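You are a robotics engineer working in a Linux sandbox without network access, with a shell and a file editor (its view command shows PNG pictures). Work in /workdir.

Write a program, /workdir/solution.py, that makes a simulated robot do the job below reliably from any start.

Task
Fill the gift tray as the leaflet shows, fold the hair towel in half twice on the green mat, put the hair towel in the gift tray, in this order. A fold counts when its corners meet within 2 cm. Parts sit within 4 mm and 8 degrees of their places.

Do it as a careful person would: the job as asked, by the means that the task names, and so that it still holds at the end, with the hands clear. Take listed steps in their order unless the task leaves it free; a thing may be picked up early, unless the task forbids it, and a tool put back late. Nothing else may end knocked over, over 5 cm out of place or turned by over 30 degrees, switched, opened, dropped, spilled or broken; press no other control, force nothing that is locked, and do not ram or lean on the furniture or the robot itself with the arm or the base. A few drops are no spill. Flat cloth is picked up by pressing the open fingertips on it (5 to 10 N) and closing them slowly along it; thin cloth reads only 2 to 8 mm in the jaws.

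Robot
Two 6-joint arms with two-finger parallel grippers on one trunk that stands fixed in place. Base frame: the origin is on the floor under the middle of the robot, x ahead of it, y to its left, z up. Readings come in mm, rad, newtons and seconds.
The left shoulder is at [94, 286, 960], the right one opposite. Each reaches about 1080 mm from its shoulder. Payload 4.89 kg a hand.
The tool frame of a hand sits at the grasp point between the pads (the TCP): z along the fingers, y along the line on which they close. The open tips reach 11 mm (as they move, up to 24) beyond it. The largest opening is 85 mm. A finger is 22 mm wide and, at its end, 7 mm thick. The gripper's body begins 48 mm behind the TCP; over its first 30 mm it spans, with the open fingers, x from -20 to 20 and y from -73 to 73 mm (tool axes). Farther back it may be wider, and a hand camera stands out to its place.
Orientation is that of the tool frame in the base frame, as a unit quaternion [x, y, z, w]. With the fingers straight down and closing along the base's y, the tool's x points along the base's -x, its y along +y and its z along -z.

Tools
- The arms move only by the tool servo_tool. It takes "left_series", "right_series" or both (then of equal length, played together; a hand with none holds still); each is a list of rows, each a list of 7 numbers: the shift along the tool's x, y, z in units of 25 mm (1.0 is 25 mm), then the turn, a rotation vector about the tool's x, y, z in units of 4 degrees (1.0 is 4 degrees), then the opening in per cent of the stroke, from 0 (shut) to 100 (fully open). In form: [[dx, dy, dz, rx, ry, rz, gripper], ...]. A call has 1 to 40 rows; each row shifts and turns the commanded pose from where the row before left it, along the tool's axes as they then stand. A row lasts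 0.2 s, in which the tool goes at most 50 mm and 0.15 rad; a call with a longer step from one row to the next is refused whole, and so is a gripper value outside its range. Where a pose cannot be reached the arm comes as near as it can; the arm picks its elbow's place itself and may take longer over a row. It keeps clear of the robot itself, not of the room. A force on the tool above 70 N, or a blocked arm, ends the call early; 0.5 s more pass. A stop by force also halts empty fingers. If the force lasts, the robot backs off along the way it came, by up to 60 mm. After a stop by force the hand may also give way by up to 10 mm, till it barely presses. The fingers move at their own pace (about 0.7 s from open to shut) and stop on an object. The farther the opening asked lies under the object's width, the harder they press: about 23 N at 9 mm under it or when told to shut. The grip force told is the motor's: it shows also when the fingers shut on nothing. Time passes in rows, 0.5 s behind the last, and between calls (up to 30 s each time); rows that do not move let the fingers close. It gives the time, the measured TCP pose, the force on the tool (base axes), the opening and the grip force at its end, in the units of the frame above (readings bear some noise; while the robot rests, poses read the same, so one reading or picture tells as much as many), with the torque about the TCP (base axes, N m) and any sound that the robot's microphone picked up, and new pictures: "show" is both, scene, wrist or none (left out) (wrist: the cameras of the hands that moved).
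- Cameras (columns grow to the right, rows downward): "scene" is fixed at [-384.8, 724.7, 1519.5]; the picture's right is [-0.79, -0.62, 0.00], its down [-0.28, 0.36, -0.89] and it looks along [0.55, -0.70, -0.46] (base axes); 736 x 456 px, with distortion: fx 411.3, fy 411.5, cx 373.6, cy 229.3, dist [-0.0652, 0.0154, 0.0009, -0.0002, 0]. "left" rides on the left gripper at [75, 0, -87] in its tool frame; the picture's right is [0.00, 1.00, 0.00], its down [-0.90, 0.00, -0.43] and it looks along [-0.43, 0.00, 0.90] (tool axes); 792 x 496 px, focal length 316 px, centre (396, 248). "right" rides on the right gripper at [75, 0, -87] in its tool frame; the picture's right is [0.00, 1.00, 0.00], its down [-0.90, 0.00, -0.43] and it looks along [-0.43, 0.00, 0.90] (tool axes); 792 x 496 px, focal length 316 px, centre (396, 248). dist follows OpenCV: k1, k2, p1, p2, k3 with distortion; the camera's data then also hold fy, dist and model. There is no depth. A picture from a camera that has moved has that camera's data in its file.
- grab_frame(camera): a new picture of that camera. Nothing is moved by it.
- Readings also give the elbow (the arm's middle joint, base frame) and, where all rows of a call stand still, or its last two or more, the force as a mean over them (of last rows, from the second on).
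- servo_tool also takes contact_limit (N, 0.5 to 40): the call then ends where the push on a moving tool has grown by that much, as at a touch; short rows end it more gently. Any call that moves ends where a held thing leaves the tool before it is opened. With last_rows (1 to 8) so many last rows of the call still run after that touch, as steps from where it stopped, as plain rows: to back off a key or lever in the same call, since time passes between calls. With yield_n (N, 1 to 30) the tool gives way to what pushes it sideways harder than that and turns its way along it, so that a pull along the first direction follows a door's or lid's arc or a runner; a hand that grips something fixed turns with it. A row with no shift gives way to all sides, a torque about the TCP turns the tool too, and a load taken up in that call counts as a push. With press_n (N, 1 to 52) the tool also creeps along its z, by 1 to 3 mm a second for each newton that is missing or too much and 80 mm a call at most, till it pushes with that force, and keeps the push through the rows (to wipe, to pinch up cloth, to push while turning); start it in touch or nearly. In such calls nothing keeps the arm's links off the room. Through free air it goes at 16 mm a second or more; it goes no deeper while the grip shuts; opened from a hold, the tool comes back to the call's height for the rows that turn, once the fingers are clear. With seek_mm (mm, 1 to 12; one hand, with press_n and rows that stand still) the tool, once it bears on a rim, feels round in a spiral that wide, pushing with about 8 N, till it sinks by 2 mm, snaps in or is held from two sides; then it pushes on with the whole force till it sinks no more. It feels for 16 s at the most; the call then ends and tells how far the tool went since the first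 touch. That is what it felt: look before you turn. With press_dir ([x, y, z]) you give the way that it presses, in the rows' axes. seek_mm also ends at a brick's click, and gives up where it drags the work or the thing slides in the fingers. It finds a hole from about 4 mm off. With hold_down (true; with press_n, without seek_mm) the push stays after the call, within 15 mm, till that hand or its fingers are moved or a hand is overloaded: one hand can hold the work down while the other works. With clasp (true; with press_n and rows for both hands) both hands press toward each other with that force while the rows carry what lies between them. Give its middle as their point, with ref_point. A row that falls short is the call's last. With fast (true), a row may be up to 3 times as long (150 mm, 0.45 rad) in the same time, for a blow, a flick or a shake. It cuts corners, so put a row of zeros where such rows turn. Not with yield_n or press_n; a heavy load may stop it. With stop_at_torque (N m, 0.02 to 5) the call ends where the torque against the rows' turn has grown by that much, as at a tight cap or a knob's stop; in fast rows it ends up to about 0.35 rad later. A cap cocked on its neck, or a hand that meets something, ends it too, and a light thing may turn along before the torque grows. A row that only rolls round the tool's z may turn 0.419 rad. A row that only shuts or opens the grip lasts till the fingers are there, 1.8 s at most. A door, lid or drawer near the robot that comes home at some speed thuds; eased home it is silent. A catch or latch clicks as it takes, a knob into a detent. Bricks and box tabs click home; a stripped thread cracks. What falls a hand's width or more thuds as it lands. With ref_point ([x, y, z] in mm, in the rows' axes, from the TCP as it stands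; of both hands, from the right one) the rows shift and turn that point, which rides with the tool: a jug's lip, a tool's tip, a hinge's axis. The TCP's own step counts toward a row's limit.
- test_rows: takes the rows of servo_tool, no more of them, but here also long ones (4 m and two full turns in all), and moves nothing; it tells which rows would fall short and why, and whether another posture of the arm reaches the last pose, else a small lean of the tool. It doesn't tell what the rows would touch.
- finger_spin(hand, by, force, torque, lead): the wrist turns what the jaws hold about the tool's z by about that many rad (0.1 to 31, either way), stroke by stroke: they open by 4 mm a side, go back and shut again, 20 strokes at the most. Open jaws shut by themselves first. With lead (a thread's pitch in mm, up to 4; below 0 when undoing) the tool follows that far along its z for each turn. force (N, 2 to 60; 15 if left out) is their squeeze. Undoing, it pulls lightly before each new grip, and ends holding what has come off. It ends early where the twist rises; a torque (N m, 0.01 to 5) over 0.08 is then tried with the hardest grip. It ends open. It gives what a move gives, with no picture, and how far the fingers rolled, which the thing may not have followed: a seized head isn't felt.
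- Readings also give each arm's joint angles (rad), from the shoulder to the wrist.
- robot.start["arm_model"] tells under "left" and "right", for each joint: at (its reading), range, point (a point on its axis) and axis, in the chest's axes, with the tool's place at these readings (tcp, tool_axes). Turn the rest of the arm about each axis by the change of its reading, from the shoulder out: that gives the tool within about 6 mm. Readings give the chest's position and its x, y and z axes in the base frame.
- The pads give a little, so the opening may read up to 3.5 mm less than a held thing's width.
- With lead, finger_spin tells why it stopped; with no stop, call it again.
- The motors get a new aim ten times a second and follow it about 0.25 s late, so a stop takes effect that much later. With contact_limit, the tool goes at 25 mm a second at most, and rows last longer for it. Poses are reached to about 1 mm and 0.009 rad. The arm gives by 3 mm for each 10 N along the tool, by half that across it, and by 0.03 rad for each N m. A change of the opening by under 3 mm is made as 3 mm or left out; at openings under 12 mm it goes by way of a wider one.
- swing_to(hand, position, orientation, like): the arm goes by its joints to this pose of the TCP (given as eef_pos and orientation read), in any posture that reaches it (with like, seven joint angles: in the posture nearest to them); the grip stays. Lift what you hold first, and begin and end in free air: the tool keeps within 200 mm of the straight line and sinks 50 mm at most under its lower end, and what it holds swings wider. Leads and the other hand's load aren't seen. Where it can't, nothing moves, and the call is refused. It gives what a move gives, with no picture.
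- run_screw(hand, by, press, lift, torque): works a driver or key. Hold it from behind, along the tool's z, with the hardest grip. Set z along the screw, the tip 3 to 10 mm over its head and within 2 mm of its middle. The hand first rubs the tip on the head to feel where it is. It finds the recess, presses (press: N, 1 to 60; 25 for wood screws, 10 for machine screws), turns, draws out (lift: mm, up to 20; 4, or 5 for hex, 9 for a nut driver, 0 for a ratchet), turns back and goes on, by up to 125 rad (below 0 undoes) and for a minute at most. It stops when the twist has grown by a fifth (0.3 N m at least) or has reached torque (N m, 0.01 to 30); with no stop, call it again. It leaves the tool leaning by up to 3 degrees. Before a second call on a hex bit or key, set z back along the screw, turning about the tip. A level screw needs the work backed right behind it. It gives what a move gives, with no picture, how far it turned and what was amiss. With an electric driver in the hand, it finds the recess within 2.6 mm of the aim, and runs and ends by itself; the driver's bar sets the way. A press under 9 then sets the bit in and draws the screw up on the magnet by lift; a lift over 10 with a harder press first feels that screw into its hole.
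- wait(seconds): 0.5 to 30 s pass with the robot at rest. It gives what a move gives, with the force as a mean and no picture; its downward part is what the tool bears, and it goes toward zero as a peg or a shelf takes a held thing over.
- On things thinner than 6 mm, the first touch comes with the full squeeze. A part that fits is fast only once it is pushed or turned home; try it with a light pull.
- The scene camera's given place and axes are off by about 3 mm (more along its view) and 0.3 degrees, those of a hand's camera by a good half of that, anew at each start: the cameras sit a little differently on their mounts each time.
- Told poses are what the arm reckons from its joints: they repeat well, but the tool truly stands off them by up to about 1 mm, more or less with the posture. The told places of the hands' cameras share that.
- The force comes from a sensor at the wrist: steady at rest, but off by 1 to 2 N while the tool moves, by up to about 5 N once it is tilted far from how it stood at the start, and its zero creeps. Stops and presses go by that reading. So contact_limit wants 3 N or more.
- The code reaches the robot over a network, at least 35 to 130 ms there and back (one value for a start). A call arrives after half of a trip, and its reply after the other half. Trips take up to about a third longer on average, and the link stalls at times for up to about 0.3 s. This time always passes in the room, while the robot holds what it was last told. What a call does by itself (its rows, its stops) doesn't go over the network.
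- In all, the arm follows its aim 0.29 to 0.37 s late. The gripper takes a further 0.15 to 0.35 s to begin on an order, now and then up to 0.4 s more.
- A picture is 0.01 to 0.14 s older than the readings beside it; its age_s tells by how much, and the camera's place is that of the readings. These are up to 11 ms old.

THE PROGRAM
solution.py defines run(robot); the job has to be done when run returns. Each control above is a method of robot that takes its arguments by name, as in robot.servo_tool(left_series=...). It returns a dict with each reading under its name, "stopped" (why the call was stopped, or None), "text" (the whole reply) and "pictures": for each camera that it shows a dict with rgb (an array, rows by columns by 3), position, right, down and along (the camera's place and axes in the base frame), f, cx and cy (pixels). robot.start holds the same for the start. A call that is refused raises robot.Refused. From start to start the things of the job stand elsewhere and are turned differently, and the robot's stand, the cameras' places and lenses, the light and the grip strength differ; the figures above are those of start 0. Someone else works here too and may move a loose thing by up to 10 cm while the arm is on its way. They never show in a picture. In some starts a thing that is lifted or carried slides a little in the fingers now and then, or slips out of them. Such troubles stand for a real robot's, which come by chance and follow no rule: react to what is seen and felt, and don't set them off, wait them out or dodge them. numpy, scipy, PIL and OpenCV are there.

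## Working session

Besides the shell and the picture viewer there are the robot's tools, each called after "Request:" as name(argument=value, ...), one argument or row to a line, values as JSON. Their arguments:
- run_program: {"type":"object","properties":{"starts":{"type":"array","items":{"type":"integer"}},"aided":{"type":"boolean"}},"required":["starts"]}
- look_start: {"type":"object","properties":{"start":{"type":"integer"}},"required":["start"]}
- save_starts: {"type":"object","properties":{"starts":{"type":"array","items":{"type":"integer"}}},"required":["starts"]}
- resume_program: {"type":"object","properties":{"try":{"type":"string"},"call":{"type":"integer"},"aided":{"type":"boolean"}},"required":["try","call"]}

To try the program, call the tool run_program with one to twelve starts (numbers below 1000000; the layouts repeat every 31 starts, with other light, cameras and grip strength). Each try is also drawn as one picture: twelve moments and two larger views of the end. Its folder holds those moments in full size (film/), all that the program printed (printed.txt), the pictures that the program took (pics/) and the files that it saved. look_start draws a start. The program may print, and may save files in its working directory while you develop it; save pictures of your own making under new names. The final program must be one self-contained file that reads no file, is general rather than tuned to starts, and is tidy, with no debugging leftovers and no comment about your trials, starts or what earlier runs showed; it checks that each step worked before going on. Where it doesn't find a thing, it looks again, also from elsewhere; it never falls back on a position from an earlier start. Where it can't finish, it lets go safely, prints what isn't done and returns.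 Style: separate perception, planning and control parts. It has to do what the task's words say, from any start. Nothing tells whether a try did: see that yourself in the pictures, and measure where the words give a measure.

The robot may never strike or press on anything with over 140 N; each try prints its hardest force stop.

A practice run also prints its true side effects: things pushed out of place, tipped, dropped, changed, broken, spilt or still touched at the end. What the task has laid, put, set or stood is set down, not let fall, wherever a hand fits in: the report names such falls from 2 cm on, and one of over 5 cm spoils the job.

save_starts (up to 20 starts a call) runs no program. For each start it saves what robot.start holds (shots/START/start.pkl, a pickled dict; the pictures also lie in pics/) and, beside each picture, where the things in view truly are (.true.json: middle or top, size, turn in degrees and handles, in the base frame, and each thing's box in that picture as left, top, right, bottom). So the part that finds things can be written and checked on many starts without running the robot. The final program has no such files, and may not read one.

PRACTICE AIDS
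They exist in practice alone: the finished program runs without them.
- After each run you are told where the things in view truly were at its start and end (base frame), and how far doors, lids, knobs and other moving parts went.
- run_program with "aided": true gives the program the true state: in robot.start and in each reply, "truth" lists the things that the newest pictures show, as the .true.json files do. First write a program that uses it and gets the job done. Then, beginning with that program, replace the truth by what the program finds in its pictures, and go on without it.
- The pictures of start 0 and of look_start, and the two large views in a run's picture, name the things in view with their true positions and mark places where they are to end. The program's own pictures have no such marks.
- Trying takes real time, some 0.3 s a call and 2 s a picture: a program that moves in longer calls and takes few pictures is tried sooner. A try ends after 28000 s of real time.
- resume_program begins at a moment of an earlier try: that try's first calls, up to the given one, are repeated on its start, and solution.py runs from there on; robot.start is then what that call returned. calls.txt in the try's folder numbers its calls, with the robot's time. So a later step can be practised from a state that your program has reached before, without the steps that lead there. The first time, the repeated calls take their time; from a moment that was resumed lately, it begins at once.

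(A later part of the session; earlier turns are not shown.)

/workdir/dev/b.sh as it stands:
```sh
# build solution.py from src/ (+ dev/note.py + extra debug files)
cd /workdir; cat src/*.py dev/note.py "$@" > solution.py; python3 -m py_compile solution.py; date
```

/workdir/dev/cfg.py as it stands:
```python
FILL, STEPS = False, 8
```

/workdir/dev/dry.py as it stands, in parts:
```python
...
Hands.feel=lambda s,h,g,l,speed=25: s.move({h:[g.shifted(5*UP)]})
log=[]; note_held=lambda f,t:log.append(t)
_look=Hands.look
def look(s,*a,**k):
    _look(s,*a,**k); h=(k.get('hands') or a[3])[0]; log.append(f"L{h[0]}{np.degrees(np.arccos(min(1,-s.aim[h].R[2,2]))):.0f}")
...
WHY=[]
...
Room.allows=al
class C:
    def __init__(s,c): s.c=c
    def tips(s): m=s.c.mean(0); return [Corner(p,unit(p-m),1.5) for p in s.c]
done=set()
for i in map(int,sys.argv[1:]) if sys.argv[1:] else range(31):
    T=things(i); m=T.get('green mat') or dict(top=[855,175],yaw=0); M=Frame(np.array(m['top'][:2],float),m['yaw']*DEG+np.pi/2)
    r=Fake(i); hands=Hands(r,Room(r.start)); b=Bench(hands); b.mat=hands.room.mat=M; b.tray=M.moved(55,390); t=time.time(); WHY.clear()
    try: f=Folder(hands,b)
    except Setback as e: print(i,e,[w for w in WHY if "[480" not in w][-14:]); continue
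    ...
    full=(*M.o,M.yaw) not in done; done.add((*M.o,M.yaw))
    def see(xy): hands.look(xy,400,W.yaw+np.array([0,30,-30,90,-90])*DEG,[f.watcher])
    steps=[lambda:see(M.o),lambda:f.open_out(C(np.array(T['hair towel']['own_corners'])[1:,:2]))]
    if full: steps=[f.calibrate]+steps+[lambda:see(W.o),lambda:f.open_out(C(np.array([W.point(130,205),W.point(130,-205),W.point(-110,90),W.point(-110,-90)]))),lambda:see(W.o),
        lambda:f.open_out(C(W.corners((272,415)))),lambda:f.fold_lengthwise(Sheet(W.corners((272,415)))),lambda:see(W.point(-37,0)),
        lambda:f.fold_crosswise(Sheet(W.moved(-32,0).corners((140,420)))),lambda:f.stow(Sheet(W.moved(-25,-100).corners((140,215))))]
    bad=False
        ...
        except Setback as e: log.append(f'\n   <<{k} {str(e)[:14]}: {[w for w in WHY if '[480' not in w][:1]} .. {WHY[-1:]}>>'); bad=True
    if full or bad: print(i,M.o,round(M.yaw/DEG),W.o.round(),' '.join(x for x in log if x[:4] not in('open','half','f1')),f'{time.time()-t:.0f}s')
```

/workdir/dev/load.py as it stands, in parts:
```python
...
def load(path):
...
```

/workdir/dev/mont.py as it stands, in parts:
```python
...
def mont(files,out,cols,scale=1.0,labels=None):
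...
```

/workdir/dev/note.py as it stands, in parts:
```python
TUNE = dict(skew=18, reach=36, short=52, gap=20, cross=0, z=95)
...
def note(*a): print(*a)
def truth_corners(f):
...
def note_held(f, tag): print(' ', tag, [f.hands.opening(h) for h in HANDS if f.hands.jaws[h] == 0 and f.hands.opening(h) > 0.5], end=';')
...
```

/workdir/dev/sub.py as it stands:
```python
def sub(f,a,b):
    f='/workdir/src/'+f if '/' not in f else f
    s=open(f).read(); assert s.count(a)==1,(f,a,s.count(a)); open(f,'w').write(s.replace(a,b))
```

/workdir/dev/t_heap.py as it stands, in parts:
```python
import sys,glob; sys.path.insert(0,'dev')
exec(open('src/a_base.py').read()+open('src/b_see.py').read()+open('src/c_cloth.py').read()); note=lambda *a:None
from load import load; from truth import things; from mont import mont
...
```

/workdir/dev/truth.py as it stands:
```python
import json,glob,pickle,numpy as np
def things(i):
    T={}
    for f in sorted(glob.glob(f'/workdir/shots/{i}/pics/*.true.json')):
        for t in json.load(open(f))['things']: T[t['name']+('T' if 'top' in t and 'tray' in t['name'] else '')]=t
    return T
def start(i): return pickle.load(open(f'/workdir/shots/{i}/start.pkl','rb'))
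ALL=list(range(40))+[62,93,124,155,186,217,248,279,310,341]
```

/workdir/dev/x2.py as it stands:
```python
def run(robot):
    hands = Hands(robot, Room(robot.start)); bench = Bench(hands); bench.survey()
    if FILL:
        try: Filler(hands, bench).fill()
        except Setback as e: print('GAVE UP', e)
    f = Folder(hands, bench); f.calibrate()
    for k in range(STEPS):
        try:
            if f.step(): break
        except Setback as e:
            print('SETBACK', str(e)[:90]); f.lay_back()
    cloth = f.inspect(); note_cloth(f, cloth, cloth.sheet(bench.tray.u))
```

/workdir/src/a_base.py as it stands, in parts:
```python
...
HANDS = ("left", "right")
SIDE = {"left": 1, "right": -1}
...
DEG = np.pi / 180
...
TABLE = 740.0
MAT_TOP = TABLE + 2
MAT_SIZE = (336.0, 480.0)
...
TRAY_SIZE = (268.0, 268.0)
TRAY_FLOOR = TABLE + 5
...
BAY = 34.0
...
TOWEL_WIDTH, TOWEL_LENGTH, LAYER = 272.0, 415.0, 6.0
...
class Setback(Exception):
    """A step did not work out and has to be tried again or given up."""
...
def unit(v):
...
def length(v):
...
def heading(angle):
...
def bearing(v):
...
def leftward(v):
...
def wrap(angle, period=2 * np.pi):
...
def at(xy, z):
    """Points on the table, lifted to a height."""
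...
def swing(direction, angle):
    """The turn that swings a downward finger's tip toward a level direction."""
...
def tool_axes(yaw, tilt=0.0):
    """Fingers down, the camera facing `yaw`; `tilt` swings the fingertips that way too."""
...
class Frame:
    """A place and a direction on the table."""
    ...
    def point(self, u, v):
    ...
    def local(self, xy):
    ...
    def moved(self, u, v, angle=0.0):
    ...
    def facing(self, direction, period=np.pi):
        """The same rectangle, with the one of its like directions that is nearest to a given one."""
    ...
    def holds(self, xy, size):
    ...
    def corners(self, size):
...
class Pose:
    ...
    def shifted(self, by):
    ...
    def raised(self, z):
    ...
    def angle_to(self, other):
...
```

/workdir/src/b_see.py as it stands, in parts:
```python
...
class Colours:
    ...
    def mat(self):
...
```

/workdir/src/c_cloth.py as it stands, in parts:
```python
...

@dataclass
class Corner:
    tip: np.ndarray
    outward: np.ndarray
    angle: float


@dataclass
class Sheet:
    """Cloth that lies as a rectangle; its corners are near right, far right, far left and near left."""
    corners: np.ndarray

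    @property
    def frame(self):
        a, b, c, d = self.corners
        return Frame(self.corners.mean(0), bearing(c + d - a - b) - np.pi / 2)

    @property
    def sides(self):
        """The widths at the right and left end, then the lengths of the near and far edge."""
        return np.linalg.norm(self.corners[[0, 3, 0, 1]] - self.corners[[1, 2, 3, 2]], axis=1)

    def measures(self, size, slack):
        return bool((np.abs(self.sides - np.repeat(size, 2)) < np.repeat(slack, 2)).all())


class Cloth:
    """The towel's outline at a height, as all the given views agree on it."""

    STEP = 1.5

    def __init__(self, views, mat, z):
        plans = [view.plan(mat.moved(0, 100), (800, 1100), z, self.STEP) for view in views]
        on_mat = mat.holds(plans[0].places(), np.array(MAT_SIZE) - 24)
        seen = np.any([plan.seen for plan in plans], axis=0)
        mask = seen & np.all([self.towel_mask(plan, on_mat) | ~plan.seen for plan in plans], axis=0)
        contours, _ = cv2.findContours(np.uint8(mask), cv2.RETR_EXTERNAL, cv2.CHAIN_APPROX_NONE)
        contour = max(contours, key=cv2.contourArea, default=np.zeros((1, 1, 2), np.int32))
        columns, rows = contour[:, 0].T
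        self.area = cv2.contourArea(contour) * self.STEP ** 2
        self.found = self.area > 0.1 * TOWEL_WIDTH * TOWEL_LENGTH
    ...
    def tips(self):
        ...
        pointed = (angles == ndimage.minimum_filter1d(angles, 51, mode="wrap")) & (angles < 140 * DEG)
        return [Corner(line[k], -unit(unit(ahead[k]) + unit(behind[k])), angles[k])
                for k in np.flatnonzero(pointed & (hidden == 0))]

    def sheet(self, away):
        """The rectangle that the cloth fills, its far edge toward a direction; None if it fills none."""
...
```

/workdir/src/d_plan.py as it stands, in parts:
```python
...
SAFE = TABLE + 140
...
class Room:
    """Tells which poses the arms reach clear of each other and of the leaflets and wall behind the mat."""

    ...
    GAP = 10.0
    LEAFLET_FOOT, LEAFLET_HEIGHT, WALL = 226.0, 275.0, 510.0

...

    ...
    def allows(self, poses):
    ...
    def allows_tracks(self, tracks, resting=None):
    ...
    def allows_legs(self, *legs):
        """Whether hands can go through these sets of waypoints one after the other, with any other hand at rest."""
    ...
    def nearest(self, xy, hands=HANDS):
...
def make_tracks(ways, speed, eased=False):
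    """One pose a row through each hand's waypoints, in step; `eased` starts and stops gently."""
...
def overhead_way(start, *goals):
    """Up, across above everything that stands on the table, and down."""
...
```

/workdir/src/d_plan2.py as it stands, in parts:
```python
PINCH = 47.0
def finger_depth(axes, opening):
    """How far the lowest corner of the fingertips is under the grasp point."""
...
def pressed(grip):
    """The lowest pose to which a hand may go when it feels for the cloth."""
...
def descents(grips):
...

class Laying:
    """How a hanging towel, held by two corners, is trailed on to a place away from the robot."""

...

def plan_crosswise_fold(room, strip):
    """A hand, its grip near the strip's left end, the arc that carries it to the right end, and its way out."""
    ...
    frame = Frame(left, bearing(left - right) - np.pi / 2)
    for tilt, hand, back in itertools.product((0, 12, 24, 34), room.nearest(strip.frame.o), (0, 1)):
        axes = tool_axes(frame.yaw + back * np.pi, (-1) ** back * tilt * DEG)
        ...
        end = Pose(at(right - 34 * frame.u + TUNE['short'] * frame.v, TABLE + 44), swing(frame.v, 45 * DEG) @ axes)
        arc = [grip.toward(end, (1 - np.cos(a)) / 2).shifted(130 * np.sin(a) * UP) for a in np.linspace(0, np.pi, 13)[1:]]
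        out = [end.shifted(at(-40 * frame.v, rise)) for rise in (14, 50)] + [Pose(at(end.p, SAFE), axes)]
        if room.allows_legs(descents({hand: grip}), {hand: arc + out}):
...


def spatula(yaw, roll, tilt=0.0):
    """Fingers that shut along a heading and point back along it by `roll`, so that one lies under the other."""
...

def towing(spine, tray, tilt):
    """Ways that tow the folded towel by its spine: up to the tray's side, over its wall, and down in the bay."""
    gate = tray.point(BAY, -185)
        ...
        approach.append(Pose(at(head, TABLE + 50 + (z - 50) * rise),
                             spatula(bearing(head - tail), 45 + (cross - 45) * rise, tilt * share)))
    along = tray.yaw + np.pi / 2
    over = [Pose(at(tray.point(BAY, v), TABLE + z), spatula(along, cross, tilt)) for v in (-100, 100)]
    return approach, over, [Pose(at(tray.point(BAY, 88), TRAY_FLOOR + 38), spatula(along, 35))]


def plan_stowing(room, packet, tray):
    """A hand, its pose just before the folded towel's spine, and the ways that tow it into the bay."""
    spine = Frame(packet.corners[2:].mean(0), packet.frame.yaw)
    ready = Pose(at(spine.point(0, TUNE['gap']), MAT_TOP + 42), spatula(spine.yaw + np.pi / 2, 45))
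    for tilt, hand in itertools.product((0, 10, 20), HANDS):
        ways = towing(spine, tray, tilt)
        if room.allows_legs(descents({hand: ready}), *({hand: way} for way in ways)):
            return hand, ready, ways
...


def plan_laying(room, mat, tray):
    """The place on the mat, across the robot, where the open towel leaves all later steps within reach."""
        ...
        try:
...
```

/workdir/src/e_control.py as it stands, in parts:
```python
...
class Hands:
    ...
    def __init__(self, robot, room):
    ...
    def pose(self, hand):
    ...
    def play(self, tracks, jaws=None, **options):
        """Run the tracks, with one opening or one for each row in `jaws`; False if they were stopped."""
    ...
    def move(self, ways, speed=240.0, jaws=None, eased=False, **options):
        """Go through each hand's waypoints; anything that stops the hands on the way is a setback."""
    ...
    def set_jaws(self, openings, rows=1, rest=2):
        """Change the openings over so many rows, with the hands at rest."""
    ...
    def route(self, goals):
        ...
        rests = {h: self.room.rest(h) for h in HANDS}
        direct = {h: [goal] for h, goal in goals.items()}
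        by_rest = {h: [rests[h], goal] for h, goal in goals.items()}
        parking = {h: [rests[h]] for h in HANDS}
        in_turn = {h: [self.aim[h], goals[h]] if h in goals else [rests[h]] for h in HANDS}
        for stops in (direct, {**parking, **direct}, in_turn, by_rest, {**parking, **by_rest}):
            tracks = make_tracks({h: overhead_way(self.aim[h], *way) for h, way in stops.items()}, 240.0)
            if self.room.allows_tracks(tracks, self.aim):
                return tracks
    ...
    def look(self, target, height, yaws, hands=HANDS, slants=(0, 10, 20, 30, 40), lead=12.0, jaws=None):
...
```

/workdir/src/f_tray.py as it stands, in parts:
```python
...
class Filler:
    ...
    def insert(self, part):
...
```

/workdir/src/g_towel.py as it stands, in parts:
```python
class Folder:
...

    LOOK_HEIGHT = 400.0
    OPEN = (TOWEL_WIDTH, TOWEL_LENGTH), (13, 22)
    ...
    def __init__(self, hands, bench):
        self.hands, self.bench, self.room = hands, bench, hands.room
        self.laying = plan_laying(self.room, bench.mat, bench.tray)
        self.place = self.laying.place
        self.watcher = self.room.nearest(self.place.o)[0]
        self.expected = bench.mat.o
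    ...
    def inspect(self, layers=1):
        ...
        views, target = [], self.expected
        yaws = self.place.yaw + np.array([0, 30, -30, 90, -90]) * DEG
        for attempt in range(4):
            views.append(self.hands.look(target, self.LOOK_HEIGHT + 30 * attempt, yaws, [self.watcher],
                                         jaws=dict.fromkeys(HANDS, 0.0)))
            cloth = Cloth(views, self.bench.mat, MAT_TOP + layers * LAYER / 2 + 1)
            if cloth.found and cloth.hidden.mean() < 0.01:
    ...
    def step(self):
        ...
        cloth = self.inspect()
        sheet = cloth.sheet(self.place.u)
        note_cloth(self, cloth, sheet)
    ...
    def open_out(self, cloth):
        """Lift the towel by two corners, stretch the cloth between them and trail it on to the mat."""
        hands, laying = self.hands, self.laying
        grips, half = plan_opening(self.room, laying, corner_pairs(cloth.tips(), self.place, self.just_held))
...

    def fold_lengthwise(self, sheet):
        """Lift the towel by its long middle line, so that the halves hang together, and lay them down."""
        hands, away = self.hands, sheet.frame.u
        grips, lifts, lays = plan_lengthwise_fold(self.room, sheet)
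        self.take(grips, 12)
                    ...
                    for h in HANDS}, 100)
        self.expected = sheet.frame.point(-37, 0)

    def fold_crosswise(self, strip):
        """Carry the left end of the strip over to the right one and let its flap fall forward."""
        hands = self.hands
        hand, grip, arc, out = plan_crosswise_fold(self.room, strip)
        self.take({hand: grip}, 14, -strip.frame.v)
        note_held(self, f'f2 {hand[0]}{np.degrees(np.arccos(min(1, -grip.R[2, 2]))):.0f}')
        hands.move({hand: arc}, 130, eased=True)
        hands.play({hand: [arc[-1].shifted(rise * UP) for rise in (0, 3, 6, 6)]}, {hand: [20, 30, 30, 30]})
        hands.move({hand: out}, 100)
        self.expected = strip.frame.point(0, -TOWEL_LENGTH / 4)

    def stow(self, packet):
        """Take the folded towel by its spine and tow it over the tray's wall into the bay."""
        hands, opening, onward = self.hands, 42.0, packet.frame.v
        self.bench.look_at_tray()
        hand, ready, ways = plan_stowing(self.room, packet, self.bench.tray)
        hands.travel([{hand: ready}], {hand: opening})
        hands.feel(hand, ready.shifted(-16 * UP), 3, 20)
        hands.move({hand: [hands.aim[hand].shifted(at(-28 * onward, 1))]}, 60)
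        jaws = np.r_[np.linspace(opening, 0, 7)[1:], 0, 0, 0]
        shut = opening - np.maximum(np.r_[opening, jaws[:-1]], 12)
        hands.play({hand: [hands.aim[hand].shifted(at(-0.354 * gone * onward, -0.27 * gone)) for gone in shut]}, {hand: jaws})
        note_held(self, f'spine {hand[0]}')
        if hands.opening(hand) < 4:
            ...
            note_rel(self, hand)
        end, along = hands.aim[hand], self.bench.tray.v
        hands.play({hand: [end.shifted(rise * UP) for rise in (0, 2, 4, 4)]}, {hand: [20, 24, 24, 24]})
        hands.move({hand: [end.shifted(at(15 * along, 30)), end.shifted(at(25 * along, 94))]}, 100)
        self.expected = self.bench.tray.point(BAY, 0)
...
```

```bash
cd /workdir && python3 - <<'E'
import sys,re; sys.path.insert(0,'dev')
from sub import sub
sub('c_cloth.py','''    tip: np.ndarray
    outward: np.ndarray
    angle: float
''','''    """A pointed place of an outline, with the directions of its two edges."""
    tip: np.ndarray
    edges: np.ndarray
    angle: float

    @property
    def outward(self):
        return -unit(self.edges.sum(0))
''')
sub('c_cloth.py','''Corner(line[k], -unit(unit(ahead[k]) + unit(behind[k])), angles[k])''','''Corner(line[k], np.array([unit(ahead[k]), unit(behind[k])]), angles[k])''')
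sub('c_cloth.py','''    def measures(self''','''    def corner(self, k):
        edges = [unit(self.corners[(k + step) % 4] - self.corners[k]) for step in (1, -1)]
        return Corner(self.corners[k], np.array(edges), np.pi / 2)

    def measures(self''')
s=open('src/d_plan2.py').read()
a=s.index('class Laying:'); b=s.index('def plan_crosswise_fold')
s=s[:a]+'''@dataclass
class Spreading:
    """A hand's part in lifting the towel by two corners and trailing it on to a place, away (1) or back (-1)."""
    hand: str
    grip: Pose
    axes: np.ndarray
    place: Frame
    sense: float

    def way(self, half):
        """Where the towel is stretched, where the trailing starts, and the trailing itself."""
        profile = [(-60 * self.sense, 345), (-190, 280), (-158, 263), (-98, 225), (92, 50), (120, 35)]
        return [Pose(at(self.place.point(self.sense * u, SIDE[self.hand] * half), TABLE + height), self.axes)
                for u, height in profile]

    def legs(self, half):
        """The whole way, from above the grip, for hands that start twice `half` apart."""
        return descents({self.hand: self.grip})[self.hand] + [self.grip.raised(SAFE), self.way(half)[0]] + self.way(197)


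def corner_pairs(tips, place, just_held):
    """Pairs of the outline's tips for the left and right hand, those likeliest to span a long edge first."""
    def doubt(pair):
        left, right = pair
        blunt = sum(max(corner.angle / DEG - 105, 0) for corner in pair)
        again = all(any(length(corner.tip - xy) < 65 for xy in just_held) for corner in pair)
        return abs(length(left.tip - right.tip) - TOWEL_LENGTH) + 2.5 * blunt + 200 * again

    pairs = itertools.combinations(sorted(tips, key=lambda corner: -place.local(corner.tip)[1]), 2)
    return sorted(((left, right) for left, right in pairs if length(left.tip - right.tip) > 150), key=doubt)


def spreadings(room, place, sense, hand, corner, partner):
    """A hand's workable ways to take a corner, the best first: upright and shutting along the edge to be held."""
    along, across = sorted(corner.edges, key=lambda edge: -edge @ (partner.tip - corner.tip))
    spot = corner.tip + 31 * unit(along + unit(along + across) * (1.3 if corner.angle > 70 * DEG else 9))
    lining_up = wrap(place.yaw - SIDE[hand] * np.pi / 2 - bearing(along))
    turns = itertools.product((0, 20, -20, 45, -45, 70, -70, 90), (0, 14, -14, 26, -26, 38, -38, -48), (0, 180))
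    for twist, tilt, about in sorted(turns, key=lambda t: abs(t[0]) + abs(t[1]) + t[2] / 20):
        yaw = bearing(along) + (SIDE[hand] * 90 + twist + about) * DEG
        axes = tool_axes(yaw, tilt * DEG)
        grip = Pose(at(spot, MAT_TOP + finger_depth(axes, PINCH)), axes)
        if not room.allows_tracks(descents({hand: grip})):
            continue
        for lean, aside in itertools.product((20, 32, 44), (0, 35, -25, 70)):
            axes = swing(heading(place.yaw + SIDE[hand] * aside * DEG), lean * DEG) @ tool_axes(yaw + lining_up)
            spreading = Spreading(hand, grip, axes, place, sense)
            if room.allows_legs({hand: spreading.legs(140)}):
                yield spreading
                break


def plan_opening(room, place, pairs):
    """Both hands' parts for the first pair of corners that can be lifted, and half their distance at the start.

    The held edge is laid down on the side where it was picked up, or else it would stay turned over as a flap.
    """
    for left, right in pairs[:5]:
        side = np.sign(leftward(right.tip - left.tip) @ (left.outward + right.outward))
        for sense in (side, -side):
            options = [itertools.islice(spreadings(room, place, sense, *choice), 5)
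                       for choice in (("left", left, right), ("right", right, left))]
            for both in itertools.product(*options):
                half = min(length(both[0].grip.p - both[1].grip.p) / 2, 160)
                if room.allows_legs({spreading.hand: spreading.legs(half) for spreading in both}):
                    return both, half
    raise Setback("no two corners of the towel can be reached")


def plan_lengthwise_fold(room, sheet, target):
    """For each hand: a grip at the middle of a short edge, ways that lift it, and ways that lay it on a target."""
    frame, grips, lifts, lays = sheet.frame, {}, {}, {}
    midway = Frame((frame.o + target.o) / 2, frame.yaw + wrap(target.yaw - frame.yaw) / 2)
    path = [(frame, 0, 30, 0, 1), (frame, 0, 120, 14, 0.45), (midway, 30, 172, 20, 0), (target, 70, 172, 25, 0),
            (target, 20, 145, 30, 0), (target, -20, 110, 38, 0), (target, -85, 45, 48, 0), (target, -105, 26.5, 50, 0)]
    for hand, end in zip(HANDS, (sheet.corners[2:], sheet.corners[:2])):
        spot = frame.local(end.mean(0)) + [2, -SIDE[hand] * 18]
        for tilt in (8, 0, -8, 16, -16, 24, -24):
            way = [Pose(at(base.point(spot[0] + u, spot[1]), TABLE + height),
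                        swing(base.u, roll * DEG) @ tool_axes(base.yaw + (skew * TUNE['skew'] - SIDE[hand] * 90) * DEG, tilt * DEG))
                   for base, u, height, roll, skew in path]
            if room.allows_legs(descents({hand: way[0]}), {hand: way}):
                grips[hand], lifts[hand], lays[hand] = way[0], way[1:4], way[4:]
                break
    if len(grips) < 2:
        raise Setback("the open towel is out of reach")
    return grips, lifts, lays


'''+s[b:]
s=s.replace("tilt * share)))","tilt * min(1.0, 2 * share))))").replace("itertools.product((0, 10, 20), HANDS)","itertools.product((0, 10, 20, 30), HANDS)")
a=s.index('def plan_laying')
s=s[:a]+'''def plan_places(room, mat, tray):
    """Places on the mat for the open towel, across the robot, and for its first fold, with all steps in reach."""
    square = mat if abs(wrap(mat.yaw)) < 55 * DEG else mat.facing([1.0, 0.0], np.pi / 2)
    size = np.array([TOWEL_WIDTH, TOWEL_LENGTH])
    slack = np.maximum(np.abs(square.local(mat.corners(MAT_SIZE))).max(0) - size / 2, 0)
    square = Frame(square.o + 10 * mat.u * (slack.min() == 0), square.yaw)
    places = [square.moved(*(slack * shares)) for shares in itertools.product(np.linspace(-1, 1, 9), (-0.8, 0, 0.8))]
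    places.sort(key=lambda place: length(place.o - [795.0, 0.0]))
    for angle, place in itertools.product((0, 35), places[:8]):
        target = place.moved(0, 0, angle * DEG)
        try:
            plan_lengthwise_fold(room, Sheet(place.corners(size)), target)
            plan_crosswise_fold(room, Sheet(target.moved(-30, 0).corners(size * [0.52, 1.03])))
            plan_stowing(room, Sheet(target.moved(-30, -104).corners(size * 0.52)), tray)
            return place, target
        except Setback:
            continue
    raise Setback("no place on the mat is within reach for folding")


'''
open('src/d_plan2.py','w').write(s)

sub('e_control.py','''        direct = {h: [goal] for h, goal in goals.items()}
        by_rest = {h: [rests[h], goal] for h, goal in goals.items()}
        parking = {h: [rests[h]] for h in HANDS}
        in_turn = {h: [self.aim[h], goals[h]] if h in goals else [rests[h]] for h in HANDS}
        for stops in (direct, {**parking, **direct}, in_turn, by_rest, {**parking, **by_rest}):
            tracks = make_tracks({h: overhead_way(self.aim[h], *way) for h, way in stops.items()}, 240.0)
''','''        idle = {h: [rests[h]] for h in HANDS if h not in goals and length(self.aim[h].p - rests[h].p) > 5}
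        direct = {h: [goal] for h, goal in goals.items()}
        in_turn = {h: [self.aim[h], goal] for h, goal in goals.items()}
        by_rest = {h: [rests[h], goal] for h, goal in goals.items()}
        for stops in (direct, in_turn, by_rest):
            tracks = make_tracks({h: overhead_way(self.aim[h], *way) for h, way in {**stops, **idle}.items()}, 240.0)
''')
sub('g_towel.py','''        self.laying = plan_laying(self.room, bench.mat, bench.tray)
        self.place = self.laying.place
''','''        self.place, self.target = plan_places(self.room, bench.mat, bench.tray)
''')
sub('g_towel.py',"    LOOK_HEIGHT = 400.0","    LOOK_HEIGHT = 430.0")
sub('g_towel.py','''        yaws = self.place.yaw + np.array([0, 30, -30, 90, -90]) * DEG
        for attempt in range(4):
            views.append(self.hands.look(target, self.LOOK_HEIGHT + 30 * attempt, yaws, [self.watcher],
                                         jaws=dict.fromkeys(HANDS, 0.0)))
''','''        for attempt in range(4):
            views.append(self.hands.look(target, self.LOOK_HEIGHT + 20 * attempt, [self.place.yaw], [self.watcher],
                                         slants=(10, 17, 24, 32, 40), lead=10.0, jaws=dict.fromkeys(HANDS, 0.0)))
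''')
s=open('src/g_towel.py').read()
a=s.index("        hands, laying = self.hands, self.laying"); b=s.index("    def fold_lengthwise")
s=s[:a]+'''        hands = self.hands
        both, half = plan_opening(self.room, self.place, corner_pairs(cloth.tips(), self.place, self.just_held))

        def ways(half, part):
            return {spreading.hand: spreading.way(half)[part] for spreading in both}

        self.take({spreading.hand: spreading.grip for spreading in both}, 45)
        note_open(self, both)
        hands.move({spreading.hand: [spreading.grip.raised(SAFE)] for spreading in both}, 150)
        hands.move(ways(half, np.s_[:1]), 150, eased=True)
        hands.play(hands.tracks(ways(197, np.s_[:1]), 12), contact_limit=3.5)
        half = min(length(hands.pose("left").p - hands.pose("right").p) / 2 - 2, 195)
        note_held(self, f'half {half:.0f}')
        hands.move(ways(half, np.s_[1:2]), 150, eased=True)
        hands.move(ways(half, np.s_[2:]), 130, eased=True)
        self.just_held = [hands.aim[h].p[:2] for h in HANDS]
        self.expected = self.place.o
        hands.set_jaws(dict.fromkeys(HANDS, 30), rest=1)
        hands.move({h: [hands.aim[h].shifted(at(-20 * self.place.u, 90))] for h in HANDS}, 150)

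'''+s[b:]
s=s.replace("hands, away = self.hands, sheet.frame.u","hands, away = self.hands, self.target.u").replace("plan_lengthwise_fold(self.room, sheet)","plan_lengthwise_fold(self.room, sheet, self.target)").replace("self.expected = sheet.frame.point(-37, 0)","self.expected = self.target.point(-37, 0)").replace("cloth.sheet(self.place.u)","cloth.sheet(self.place.u + self.target.u)")
open('src/g_towel.py','w').write(s)
open('dev/note.py','a').write('''def note_open(f, both):
    c = truth_corners(f); k = [] if c is None else [(int(np.linalg.norm(c[:, :2] - b.grip.p[:2], axis=1).argmin()), int(np.linalg.norm(c[:, :2] - b.grip.p[:2], axis=1).min())) for b in both]
    note_held(f, f"open{both[0].sense:+.0f} {k}".replace(', ', ','))
''')
s=open('dev/dry.py').read()
s=s.replace("log=[]; note_held=lambda f,t:log.append(t)","log=[]; note_held=lambda f,t:log.append(t)\ntl=lambda R:round(np.degrees(np.arccos(min(1,-R[2,2]))))\nnote_open=lambda f,b:log.append(f'o{b[0].sense:+.0f}'+'/'.join(f'{tl(x.grip.R)},{tl(x.axes)}' for x in b))")
s=s.replace("    def tips(s): m=s.c.mean(0); return [Corner(p,unit(p-m),1.5) for p in s.c]","    def tips(s): m=s.c.mean(0) if s.m is None else s.m; return [Corner(p,np.array([heading(bearing(m-p)+a) for a in(-.7,.7)]),1.5) for p in s.c]\nclass S2:\n    def __init__(s,W,ks): s.t=[Sheet(W.corners((272,415))).corner(k) for k in ks]\n    def tips(s): return s.t")
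s=s.replace("def __init__(s,c): s.c=c","def __init__(s,c,m=None): s.c=c; s.m=m")
s=s.replace("hands.look(xy,400,W.yaw+np.array([0,30,-30,90,-90])*DEG,[f.watcher])","hands.look(xy,430,[W.yaw],[f.watcher],slants=(10,17,24,32,40),lead=10)")
s=s.replace("lambda:f.open_out(C(W.corners((272,415)))),","lambda:f.open_out(S2(W,(0,3))),lambda:f.open_out(S2(W,(1,2))),")
s=s.replace("Sheet(W.moved(-32,0)","Sheet(f.target.moved(-32,0)").replace("Sheet(W.moved(-25,-100)","Sheet(f.target.moved(-25,-100)").replace("W.o.round(),","W.o.round(),round(f.target.yaw/DEG),")
open('dev/dry.py','w').write(s)
E
bash dev/b.sh dev/cfg.py dev/x2.py; timeout 500 python3 dev/dry.py 2>&1 | cut -c1-330
```

```text
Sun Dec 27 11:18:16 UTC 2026
0 [ 775. -155.] 0 [ 791. -129.] 0 Lr0 Lr0 Lr0 o-10,32/0,20 Lr0 o+114,20/0,20 Lr0 o-10,32/0,20 o+114,20/0,20 Lr0 f2 r0 spine l 2s
1 [ 825. -205.] 0 [ 793. -179.] 0 Lr0 Lr0 Lr0 o-114,44/0,20 Lr0 o+126,20/0,20 Lr0 o-10,44/0,20 o+114,20/0,20 Lr0 f2 r0 spine l 2s
3 no place on the mat is within reach for folding ['r[997, 71, 912] reach', 'r[997, 71, 912] reach', 'r[917, 14, 912] reach', 'l[831, 374, 758] leaflet seg1 by 53', 'l[831, 374, 757] leaflet seg1 by 28', 'l[831, 374, 758] leaflet seg1 by 3', 'l[831, 374, 759] leaflet seg1 by 68', 'r[997, 71, 912] reach', 'r[997, 71, 912] reach',
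4 [ 825. -105.] 0 [793. -79.] 0 Lr0 Lr0 Lr0 o-10,32/14,20 Lr0 o+114,20/0,20 Lr0 o-10,32/0,20 o+114,20/0,20 Lr0 f2 r0 spine l 2s
5 [825.  -5.] 0 [793.  -5.] 0 Lr0 Lr0 Lr7 o-10,20/0,20 Lr7 o+10,20/0,20 Lr7 o-10,20/0,20 o+10,20/0,20 Lr0 f2 r12 spine l 2s
7 [ 775. -105.] 0 [791. -79.] 0 Lr0 Lr0 Lr0 o-10,32/0,20 Lr0 o+114,20/0,20 Lr0 o-10,32/0,20 o+114,20/0,20 Lr0 f2 r0 spine l 2s
8 [775.  -5.] 0 [791.  -5.] 0 Lr0 Lr0 Lr0 o-10,20/0,20 Lr7 o+10,20/0,20 Lr7 o-10,20/0,20 o+10,20/0,20 Lr0 f2 r12 spine l 2s
9 [775. -55.] 0 [791. -29.] 0 Lr0 Lr0 Lr0 o-10,20/0,20 Lr0 o+10,20/0,20 Lr0 o-10,20/0,20 o+10,20/0,20 Lr0 f2 r12 spine l 2s
12 [825. -55.] 0 [793. -29.] 0 Lr0 Lr0 Lr7 o-10,32/0,20 Lr0 o+10,20/0,20 Lr0 o-10,32/0,20 o+10,20/0,20 Lr0 f2 r12 spine l 2s
14 [775.  45.] 0 [791.  19.] 0 Ll0 Ll0 Ll0 o-10,20/0,20 Ll0 o+10,20/0,20 Ll0 o-10,20/0,20 o+10,20/0,20 Ll0 f2 r24 spine l 2s
17 [855.  75.] 90 [803.  85.] 35 Ll0 Ll0 Ll7 
   <<2 no two corners: ['l[1044, 134, 880] reach'] .. ['gap [[854, 120, 880], [823, 15, 880]]']>> Ll0 o+126,20/14,20 Ll0 o+126,20/0,20 o+126,20/14,20 Ll0 f2 r24 spine r 7s
20 [ 799. -269.] 45 [ 803. -228.] 45 Lr0 Lr0 Lr0 o-138,20/14,44 Lr0 o+10,20/26,20 Lr0 o-10,20/0,44 o+10,20/26,20 Lr0 f2 r34 spine l 3s
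28 [825.  95.] 0 [793.  69.] 0 Ll0 Ll0 Ll0 o-10,20/14,32 Ll0 o+10,20/14,20 Ll0 o-10,20/0,32 o+10,20/14,20 Ll0 f2 l34 spine l 
   <<11 the arms canno: ['l[914, 593, 845] reach'] .. ['l[914, 593, 845] reach']>> 3s
```

```bash
cd /workdir && python3 - <<'E'
import sys,re; sys.path.insert(0,'dev')
from sub import sub
s=open('src/d_plan2.py').read()
a=s.index("    places.sort(key=lambda place"); 
s=s[:a]+'''    places.sort(key=lambda place: length(place.o - [795.0, 0.0]))
    options = []
    for angle, place in itertools.product((0, 18, 35), places[:4]):
        target = place.moved(0, 0, angle * DEG)
        try:
            plan_lengthwise_fold(room, Sheet(place.corners(size)), target)
            grip = plan_crosswise_fold(room, Sheet(target.moved(-34, 0).corners(size * [0.52, 1.03])))[1]
            plan_stowing(room, Sheet(target.moved(-34, -104).corners(size * 0.52)), tray)
            options.append((np.arccos(-0.999 * grip.R[2, 2]) / DEG + 0.7 * angle, len(options), place, target))
        except Setback as e:
            note_fail(angle, place, e)
            continue
    if not options:
        raise Setback("no place on the mat is within reach for folding")
    return min(options)[2:]


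'''
s=s.replace('''    return approach, over, [Pose(at(tray.point(BAY, 88), TRAY_FLOOR + 38), spatula(along, 35))]''','''    down, *out = (Pose(at(tray.point(BAY, v), TRAY_FLOOR + height), spatula(along, 35, tilt / 2))
                  for v, height in ((88, 38), (103, 68), (113, 135)))
    return approach, over, [down], out''').replace("over its wall, and down in the bay.","over its wall, down in the bay, and away.")
open('src/d_plan2.py','w').write(s)
sub('g_towel.py','''        end, along = hands.aim[hand], self.bench.tray.v
''','''        end = hands.aim[hand]
''')
sub('g_towel.py','''[end.shifted(at(15 * along, 30)), end.shifted(at(25 * along, 94))]''','ways[-1]')
open('dev/note.py','a').write('def note_fail(*a): pass\n')
s=open('dev/dry.py').read()
s=s.replace("done=set()","done=set()\ndef note_fail(a,p,e):\n    if V: print('  F',a,p.o.round(),e,[w for w in WHY if '[480' not in w][-8:])\n    WHY.clear()\nimport os; V=os.environ.get('V')")
open('dev/dry.py','w').write(s)
E
bash dev/b.sh dev/cfg.py dev/x2.py; V=1 timeout 500 python3 dev/dry.py 3 2>&1 | cut -c1-420 | sed -n '1p;5p;9,14p';  python3 dev/dry.py 14 17 20 28 | cut -c1-300
```

```text
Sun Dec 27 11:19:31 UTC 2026
  F 0 [803. 185.] the open towel is out of reach ['l[805, 374, 758] leaflet seg1 by 52', 'l[805, 374, 757] leaflet seg1 by 28', 'l[805, 374, 758] leaflet seg1 by 3', 'l[805, 374, 759] leaflet seg1 by 68', 'l[720, 374, 785] leaflet seg1 by 44', 'l[805, 374, 760] leaflet seg1 by 79', 'l[720, 374, 785] leaflet seg1 by 23']
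  F 18 [803. 185.] the folded towel is out of reach ['l[751, 355, 760] leaflet seg1 by 18', 'l[751, 355, 760] leaflet seg1 by 18', 'r[751, 355, 880] reach', 'r[751, 355, 880] reach', 'l[751, 355, 760] leaflet seg1 by 28', 'l[751, 355, 760] leaflet seg1 by 28', 'r[751, 355, 880] reach', 'r[751, 355, 880] reach']
  F 35 [803. 185.] the open towel is out of reach ['l[805, 374, 759] leaflet seg1 by 68', 'r[971, 71, 912] reach', 'r[971, 71, 912] reach', 'r[971, 71, 912] reach', 'r[971, 71, 912] reach', 'r[971, 71, 912] reach', 'r[971, 71, 912] reach', 'r[971, 71, 912] reach']
  F 35 [803. 185.] the open towel is out of reach ['l[805, 374, 759] leaflet seg1 by 68', 'r[971, 71, 912] reach', 'r[971, 71, 912] reach', 'r[971, 71, 912] reach', 'r[971, 71, 912] reach', 'r[971, 71, 912] reach', 'r[971, 71, 912] reach', 'r[971, 71, 912] reach']
  F 35 [803. 185.] the open towel is out of reach ['l[805, 374, 759] leaflet seg1 by 68', 'r[971, 71, 912] reach', 'r[971, 71, 912] reach', 'r[971, 71, 912] reach', 'r[971, 71, 912] reach', 'r[971, 71, 912] reach', 'r[971, 71, 912] reach', 'r[971, 71, 912] reach']
  F 35 [777. 185.] the open towel is out of reach ['l[779, 374, 759] leaflet seg1 by 68', 'r[945, 71, 912] reach', 'r[945, 71, 912] reach', 'r[945, 71, 912] reach', 'r[945, 71, 912] reach', 'r[945, 71, 912] reach', 'r[945, 71, 912] reach', 'r[945, 71, 912] reach']
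3 no place on the mat is within reach for folding []
14 [775.  45.] 0 [791.  19.] 0 Ll0 Ll0 Ll0 o-10,20/0,20 Ll0 o+10,20/0,20 Ll0 o-10,20/0,20 o+10,20/0,20 Ll0 f2 r24 spine l 4s
17 [855.  75.] 90 [777.  85.] 35 Ll0 Ll0 Ll7 
   <<2 no two corners: ['l[1044, 134, 880] reach'] .. ['gap [[854, 120, 880], [823, 15, 880]]']>> Ll0 o+126,20/0,20 Ll0 o+126,20/0,20 o+126,20/0,20 Ll0 f2 r12 spine r 8s
20 [ 799. -269.] 45 [ 792. -239.] 45 Lr0 Lr0 Lr0 o-138,20/14,44 Lr0 o+10,20/14,20 Lr0 o-10,20/0,44 o+10,20/26,20 Lr0 f2 r34 spine l 4s
28 [825.  95.] 0 [793.  69.] 18 Ll0 Ll0 Ll0 o-10,20/14,32 Ll0 o+10,20/14,20 Ll0 o-10,20/0,32 o+10,20/14,20 Ll0 f2 r12 spine l 4s
```

```bash
cd /workdir && python3 - <<'E'
import sys,json,cv2,numpy as np; sys.path.insert(0,'dev')
from truth import things
ims=[]
for i in (3,17,18,24):
    d=json.load(open(f'shots/{i}/pics/000_scene.json')); im=cv2.imread(f'shots/{i}/pics/000_scene.png'); L=things(i)['gift leaflet']
    A=np.array([d[k] for k in('right','down','along')]); K=np.array([[d['f'],0,d['cx']],[0,d.get('fy',d['f']),d['cy']],[0,0,1.]])
    a=np.radians(L['yaw']); e=np.array([np.cos(a),np.sin(a),0]); n=np.array([-e[1],e[0],0]); c=np.array(L['centre'],float); c[2]=740
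    big=cv2.resize(im,None,fx=3,fy=3,interpolation=cv2.INTER_CUBIC); P=[]
    for s in(-1,1):
        for back,h,col in((-96,0,(0,0,255)),(0,265,(255,0,0)),(-96+134,265,(0,255,0)),(-96+155,265,(0,0,255)),(96,265,(255,0,255))):
            p=cv2.projectPoints(((c+s*210*e+back*n+[0,0,h]-d['position'])@A.T)[None],np.zeros(3),np.zeros(3),K,np.array(d.get('dist',[0]*5),float))[0][0,0]*3
            cv2.circle(big,tuple(p.astype(int)),3,col,-1); P.append(p)
    x,y=np.mean(P,0).astype(int); ims.append(big[max(y-130,0):y+190,max(x-190,0):x+190])
from mont import mont; mont(ims,'view/a.png',4,1.0)
E
```

```text
(no output)
```

View /workdir/view/a.png

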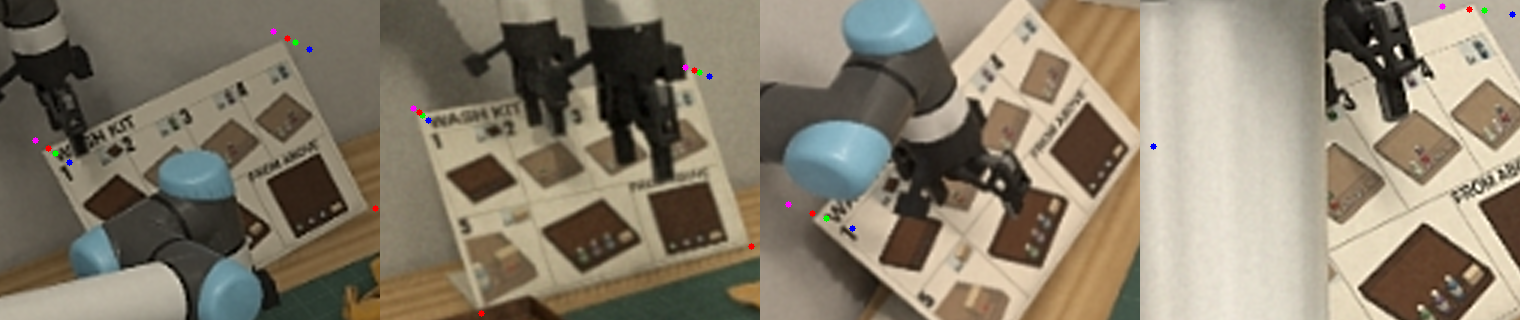

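```bash
cd /workdir && python3 - <<'E'
import sys,re; sys.path.insert(0,'dev')
from sub import sub
sub('d_plan.py','226.0, 275.0, 510.0','236.0, 268.0, 510.0')
sub('d_plan2.py','''    for angle, place in itertools.product((0, 18, 35), places[:4]):
        target = place.moved(0, 0, angle * DEG)
        try:
            plan_lengthwise_fold(room, Sheet(place.corners(size)), target)
            grip = plan_crosswise_fold(room, Sheet(target.moved(-34, 0).corners(size * [0.52, 1.03])))[1]
''','''    for (shift, angle), place in itertools.product(((0, 0), (0, 18), (0, -18), (-12, 0), (-24, 0)), places[:3]):
        target = place.moved(0, shift, angle * DEG)
        strip = Sheet(target.moved(-34, 0).corners(size * [0.52, 1.03]))
        if tray.holds(strip.corners, np.array(TRAY_SIZE) + 40).any():
            continue
        try:
            plan_lengthwise_fold(room, Sheet(place.corners(size)), target)
            grip = plan_crosswise_fold(room, strip)[1]
''')
sub('d_plan2.py',"+ 0.7 * angle, len","+ 0.7 * abs(angle) + 0.5 * abs(shift), len")
sub('d_plan2.py',"for tilt in (8, 0, -8, 16, -16, 24, -24):","for tilt in (8, 0, -8, 16, -16, 24, -24, 32, -32):")
sub('d_plan2.py',"itertools.product((0, 12, 24, 34), room","itertools.product((0, 12, -12, 22, -22, 32), room")
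s=open('dev/dry.py').read().replace('226-U','236-U').replace('H-275','H-268').replace("round(f.target.yaw/DEG),","W.local(f.target.o).round(),round((f.target.yaw-W.yaw)/DEG),")
open('dev/dry.py','w').write(s)
E
bash dev/b.sh dev/cfg.py dev/x2.py; python3 dev/dry.py 3 14 17 18 24 20 28 | cut -c1-300
```

```text
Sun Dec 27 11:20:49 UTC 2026
3 no place on the mat is within reach for folding []
14 [775.  45.] 0 [783.  19.] [  0. -12.] 0 Ll0 Ll0 Ll0 o-10,20/0,20 Ll0 o+10,20/0,20 Ll0 o-10,20/0,20 o+10,20/0,20 Ll0 f2 r12 spine l 3s
17 no place on the mat is within reach for folding []
18 no place on the mat is within reach for folding []
24 no place on the mat is within reach for folding []
20 no place on the mat is within reach for folding []
28 [825.  95.] 0 [793.  69.] [0. 0.] 18 Ll0 Ll0 Ll0 o-10,20/14,32 Ll0 o+10,20/14,20 Ll0 o-10,20/0,32 o+10,20/14,20 Ll0 f2 r12 spine l 4s
```

```bash
cd /workdir && sed -i "s/\[w for w in WHY if '\[480' not in w\]\[-8:\])/sorted({w for w in WHY if '[480' not in w},key=lambda w:int(w.split()[-1]) if 'by' in w else 9 if 'cam' in w else 50)[:5])/" dev/dry.py; V=1 python3 dev/dry.py 3 17 20 | cut -c1-260 | awk 'NR%3==1'
```

```text
  F 0 [803. 185.] the open towel is out of reach ['l[785, 374, 850] leaflet seg1 by 5', 'l[700, 374, 766] leaflet seg1 by 9', 'l[720, 374, 785] leaflet seg1 by 14', 'l[805, 374, 757] leaflet seg1 by 19', 'l[720, 374, 785] leaflet seg1 by 35']
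  F 18 [803. 185.] the folded towel is out of reach ['l[751, 355, 759] leaflet seg1 by 4', 'l[751, 355, 757] leaflet seg1 by 4', 'l[751, 355, 759] leaflet seg1 by 8', 'l[751, 355, 760] leaflet seg1 by 8', 'l[751, 355, 760] leaflet seg1 by 16']
  F -18 [803. 185.] the open towel is out of reach ['l[844, 371, 850] leaflet seg1 by 18', 'l[805, 374, 757] leaflet seg1 by 19', 'l[844, 371, 850] leaflet seg1 by 37', 'l[805, 374, 758] leaflet seg1 by 44', 'l[783, 391, 785] leaflet seg1 by 54']
  F 0 [803. 185.] the folded towel is out of reach ['l[806, 351, 757] leaflet seg1 by 2', 'l[720, 362, 785] leaflet seg1 by 5', 'l[806, 351, 759] leaflet seg1 by 13', 'l[805, 374, 757] leaflet seg1 by 19', 'l[720, 362, 785] leaflet seg1 by 26']
  F 0 [803. 185.] the folded towel is out of reach ['l[806, 339, 759] leaflet seg1 by 4', 'l[700, 350, 766] leaflet seg1 by 9', 'l[720, 350, 785] leaflet seg1 by 17', 'l[806, 339, 760] leaflet seg1 by 18', 'l[805, 374, 757] leaflet seg1 by 19']
3 no place on the mat is within reach for folding []
  F 0 [803.  85.] the open towel is out of reach ['l[720, 274, 785] leaflet seg1 by 0', 'l[805, 274, 880] leaflet seg1 by 5', 'l[805, 274, 758] leaflet seg1 by 5', 'l[720, 274, 785] leaflet seg1 by 21', 'l[805, 274, 757] leaflet seg1 by 32']
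  F 18 [803.  85.] the towel cannot be taken to the tray ['l[805, 274, 758] leaflet seg1 by 5', 'l[763, 97, 880] leaflet seg1 by 11', 'l[751, 255, 759] leaflet seg1 by 17', 'l[751, 255, 757] leaflet seg1 by 17', 'l[751, 255, 759] leaflet seg1 by 21']
  F -18 [803.  85.] the open towel is out of reach ['l[805, 274, 880] leaflet seg1 by 5', 'l[805, 274, 758] leaflet seg1 by 5', 'l[844, 271, 850] leaflet seg1 by 8', 'l[844, 271, 850] leaflet seg1 by 29', 'l[805, 274, 757] leaflet seg1 by 32']
  F 0 [803.  85.] the open towel is out of reach ['l[700, 262, 766] leaflet seg1 by 2', 'l[805, 274, 880] leaflet seg1 by 5', 'l[805, 274, 758] leaflet seg1 by 5', 'l[720, 262, 785] leaflet seg1 by 11', 'l[805, 274, 757] leaflet seg1 by 32']
  F 0 [803.  85.] the towel cannot be taken to the tray ['l[720, 250, 785] leaflet seg1 by 1', 'l[806, 239, 757] leaflet seg1 by 4', 'l[805, 274, 880] leaflet seg1 by 5', 'l[805, 274, 758] leaflet seg1 by 5', 'l[806, 239, 759] leaflet seg1 by 17']
  F 0 [ 798. -234.] the folded towel is out of reach ['r[862, -295, 894] reach', 'r[918, -350, 817] reach', 'l[742, -175, 888] reach', 'r[833, -266, 905] reach', 'r[906, -338, 848] reach']
  F 0 [ 798. -234.] the folded towel is out of reach ['r[927, -359, 817] reach', 'l[751, -183, 888] reach', 'r[871, -303, 894] reach', 'r[959, -391, 798] reach', 'r[811, -243, 908] reach']
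```

```bash
cd /workdir && python3 - <<'E'
import sys,re; sys.path.insert(0,'dev')
from sub import sub
sub('d_plan2.py',"for tilt in (8, 0, -8, 16, -16, 24, -24, 32, -32):","for share, tilt in itertools.product((1.0, 0.75), (8, 0, -8, 16, -16, 24, -24)):")
sub('d_plan2.py',"swing(base.u, roll * DEG) @","swing(base.u, share * roll * DEG) @")
s=open('src/d_plan2.py').read()
a=s.index("    for tilt, hand, back in"); b=s.index("        arc = [grip.toward")
s=s[:a]+'''    tilts = sorted(itertools.product((0, 12, -12, 22, 32), repeat=2), key=lambda t: abs(t[0]) + abs(t[1] - t[0]))
    for (first, last), hand, back in itertools.product(tilts, room.nearest(strip.frame.o), (0, 1)):
        axes, final = (tool_axes(frame.yaw + back * np.pi, (-1) ** back * tilt * DEG) for tilt in (first, last))
        grip = Pose(at(frame.point(-34, -TUNE['reach']), TABLE + 32), axes)
        end = Pose(at(right - 34 * frame.u + TUNE['short'] * frame.v, TABLE + 44), swing(frame.v, 45 * DEG) @ final)
        if not (room.allows({hand: pressed(grip)}) and room.allows({hand: end})):
            continue
'''+s[b:]
s=s.replace("[Pose(at(end.p, SAFE), axes)]","[Pose(at(end.p, SAFE), final)]")
s=s.replace("def towing(spine, tray, tilt):","def towing(spine, tray, roll, tilt):").replace("45 + (cross - 45) * rise","roll + (cross - roll) * rise")
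s=s.replace('''    ready = Pose(at(spine.point(0, TUNE['gap']), MAT_TOP + 42), spatula(spine.yaw + np.pi / 2, 45))
    for tilt, hand in itertools.product((0, 10, 20, 30), HANDS):
        ways = towing(spine, tray, tilt)
''','''    for roll, tilt, hand in itertools.product((45, 36), (0, 10, 20, 30), HANDS):
        ready = Pose(at(spine.point(0, TUNE['gap']), MAT_TOP + 42), spatula(spine.yaw + np.pi / 2, roll))
        ways = towing(spine, tray, roll, tilt)
''')
s=s.replace("grip = plan_crosswise_fold(room, strip)[1]","_, grip, arc, out = plan_crosswise_fold(room, strip)")
s=s.replace("options.append((np.arccos(-0.999 * grip.R[2, 2]) / DEG + 0.7","awkward = (np.arccos(-0.999 * grip.R[2, 2]) + grip.angle_to(out[-1])) / DEG\n            options.append((awkward + 0.7")
open('src/d_plan2.py','w').write(s)
sub('g_towel.py',"""f'f2 {hand[0]}{np.degrees(np.arccos(min(1, -grip.R[2, 2]))):.0f}')""","""f'f2 {hand[0]}{np.degrees(np.arccos(min(1, -grip.R[2, 2]))):.0f}>{np.degrees(np.arccos(min(1, -out[-1].R[2, 2]))):.0f}')""")
E
bash dev/b.sh dev/cfg.py dev/x2.py; python3 dev/dry.py 3 14 17 18 24 20 28 | cut -c1-300
```

```text
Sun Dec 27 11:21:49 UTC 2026
3 no place on the mat is within reach for folding []
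14 [775.  45.] 0 [783.  19.] [  0. -12.] 0 Ll0 Ll0 Ll0 o-10,20/0,20 Ll0 o+10,20/0,20 Ll0 o-10,20/0,20 o+10,20/0,20 Ll0 f2 r12>12 spine l 4s
17 no place on the mat is within reach for folding []
18 no place on the mat is within reach for folding []
24 no place on the mat is within reach for folding []
20 no place on the mat is within reach for folding []
28 [825.  95.] 0 [793.  69.] [0. 0.] 18 Ll0 Ll0 Ll0 o-10,20/14,32 Ll0 o+10,20/14,20 Ll0 o-10,20/0,32 o+10,20/14,20 Ll0 f2 r12>12 spine l 4s
```

```bash
cd /workdir && cat > dev/t_stow.py <<'E'
import sys; sys.path.insert(0,'dev')
src=open('dev/dry.py').read(); exec(src[:src.index('class C:')])
from truth import start
for i,P in ((3,(803,173,0)),(17,(803,73,0)),(20,(792,-239,45))):
    T=things(i); m=T.get('green mat') or dict(top=[855,175],yaw=0); M=Frame(np.array(m['top'][:2],float),m['yaw']*DEG+np.pi/2)
    R=Room(start(i)); R.mat=M; tray=M.moved(55,390); W=Frame(np.array(P[:2],float),P[2]*DEG); size=np.array([272,415.])
    try: h,g,arc,out=plan_crosswise_fold(R,Sheet(W.moved(-34,0).corners(size*[.52,1.03]))); print(i,'f2',h,g.R[:,2].round(2),out[-1].R[:,2].round(2))
    except Setback as e: print(i,e,sorted(set(WHY))[-8:])
    pk=Sheet(W.moved(-34,-104).corners(size*.52)); spine=Frame(pk.corners[2:].mean(0),pk.frame.yaw)
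    for roll,tilt,hand in itertools.product((36,),(0,20),HANDS):
        ready=Pose(at(spine.point(0,20),MAT_TOP+42),spatula(spine.yaw+np.pi/2,roll)); WHY.clear()
        print('  ',roll,tilt,hand,R.allows_legs(descents({hand:ready}),*({hand:w} for w in towing(spine,tray,roll,tilt))),[w for w in WHY if '[480' not in w][-1:])
E
python3 dev/t_stow.py | cut -c1-330
```

```text
3 f2 left [-0.21  0.   -0.98] [ 0.37  0.   -0.93]
   36 0 left False ['l[769, 197, 771] leaflet seg1 by 6']
   36 0 right False ['r[769, 197, 880] reach']
   36 20 left False ['l[769, 197, 771] leaflet seg1 by 6']
   36 20 right False ['r[769, 197, 880] reach']
17 the folded towel is out of reach ['l[806, 251, 760] joint[ 0.1  0.8  1.6  2.8  1.6 -3.1]', 'l[806, 251, 760] joint[ 0.1  0.9  1.7  3.1  1.6 -3.1]', 'l[806, 251, 760] leaflet seg1 by 40', 'l[806, 251, 760] leaflet seg1 by 56', 'r[769, 197, 880] reach', 'r[806, 251, 757] reach', 'r[806, 251, 759] reach', 'r[806, 251, 760] reach
   36 0 left False ['l[769, 97, 771] leaflet seg1 by 23']
   36 0 right False ['r[769, 97, 880] reach']
   36 20 left False ['l[769, 97, 771] leaflet seg1 by 23']
   36 20 right False ['r[769, 97, 880] reach']
20 f2 right [ 0.  0. -1.] [ 0.37  0.37 -0.85]
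   36 0 left True []
   36 0 right True []
   36 20 left True []
   36 20 right True []
```

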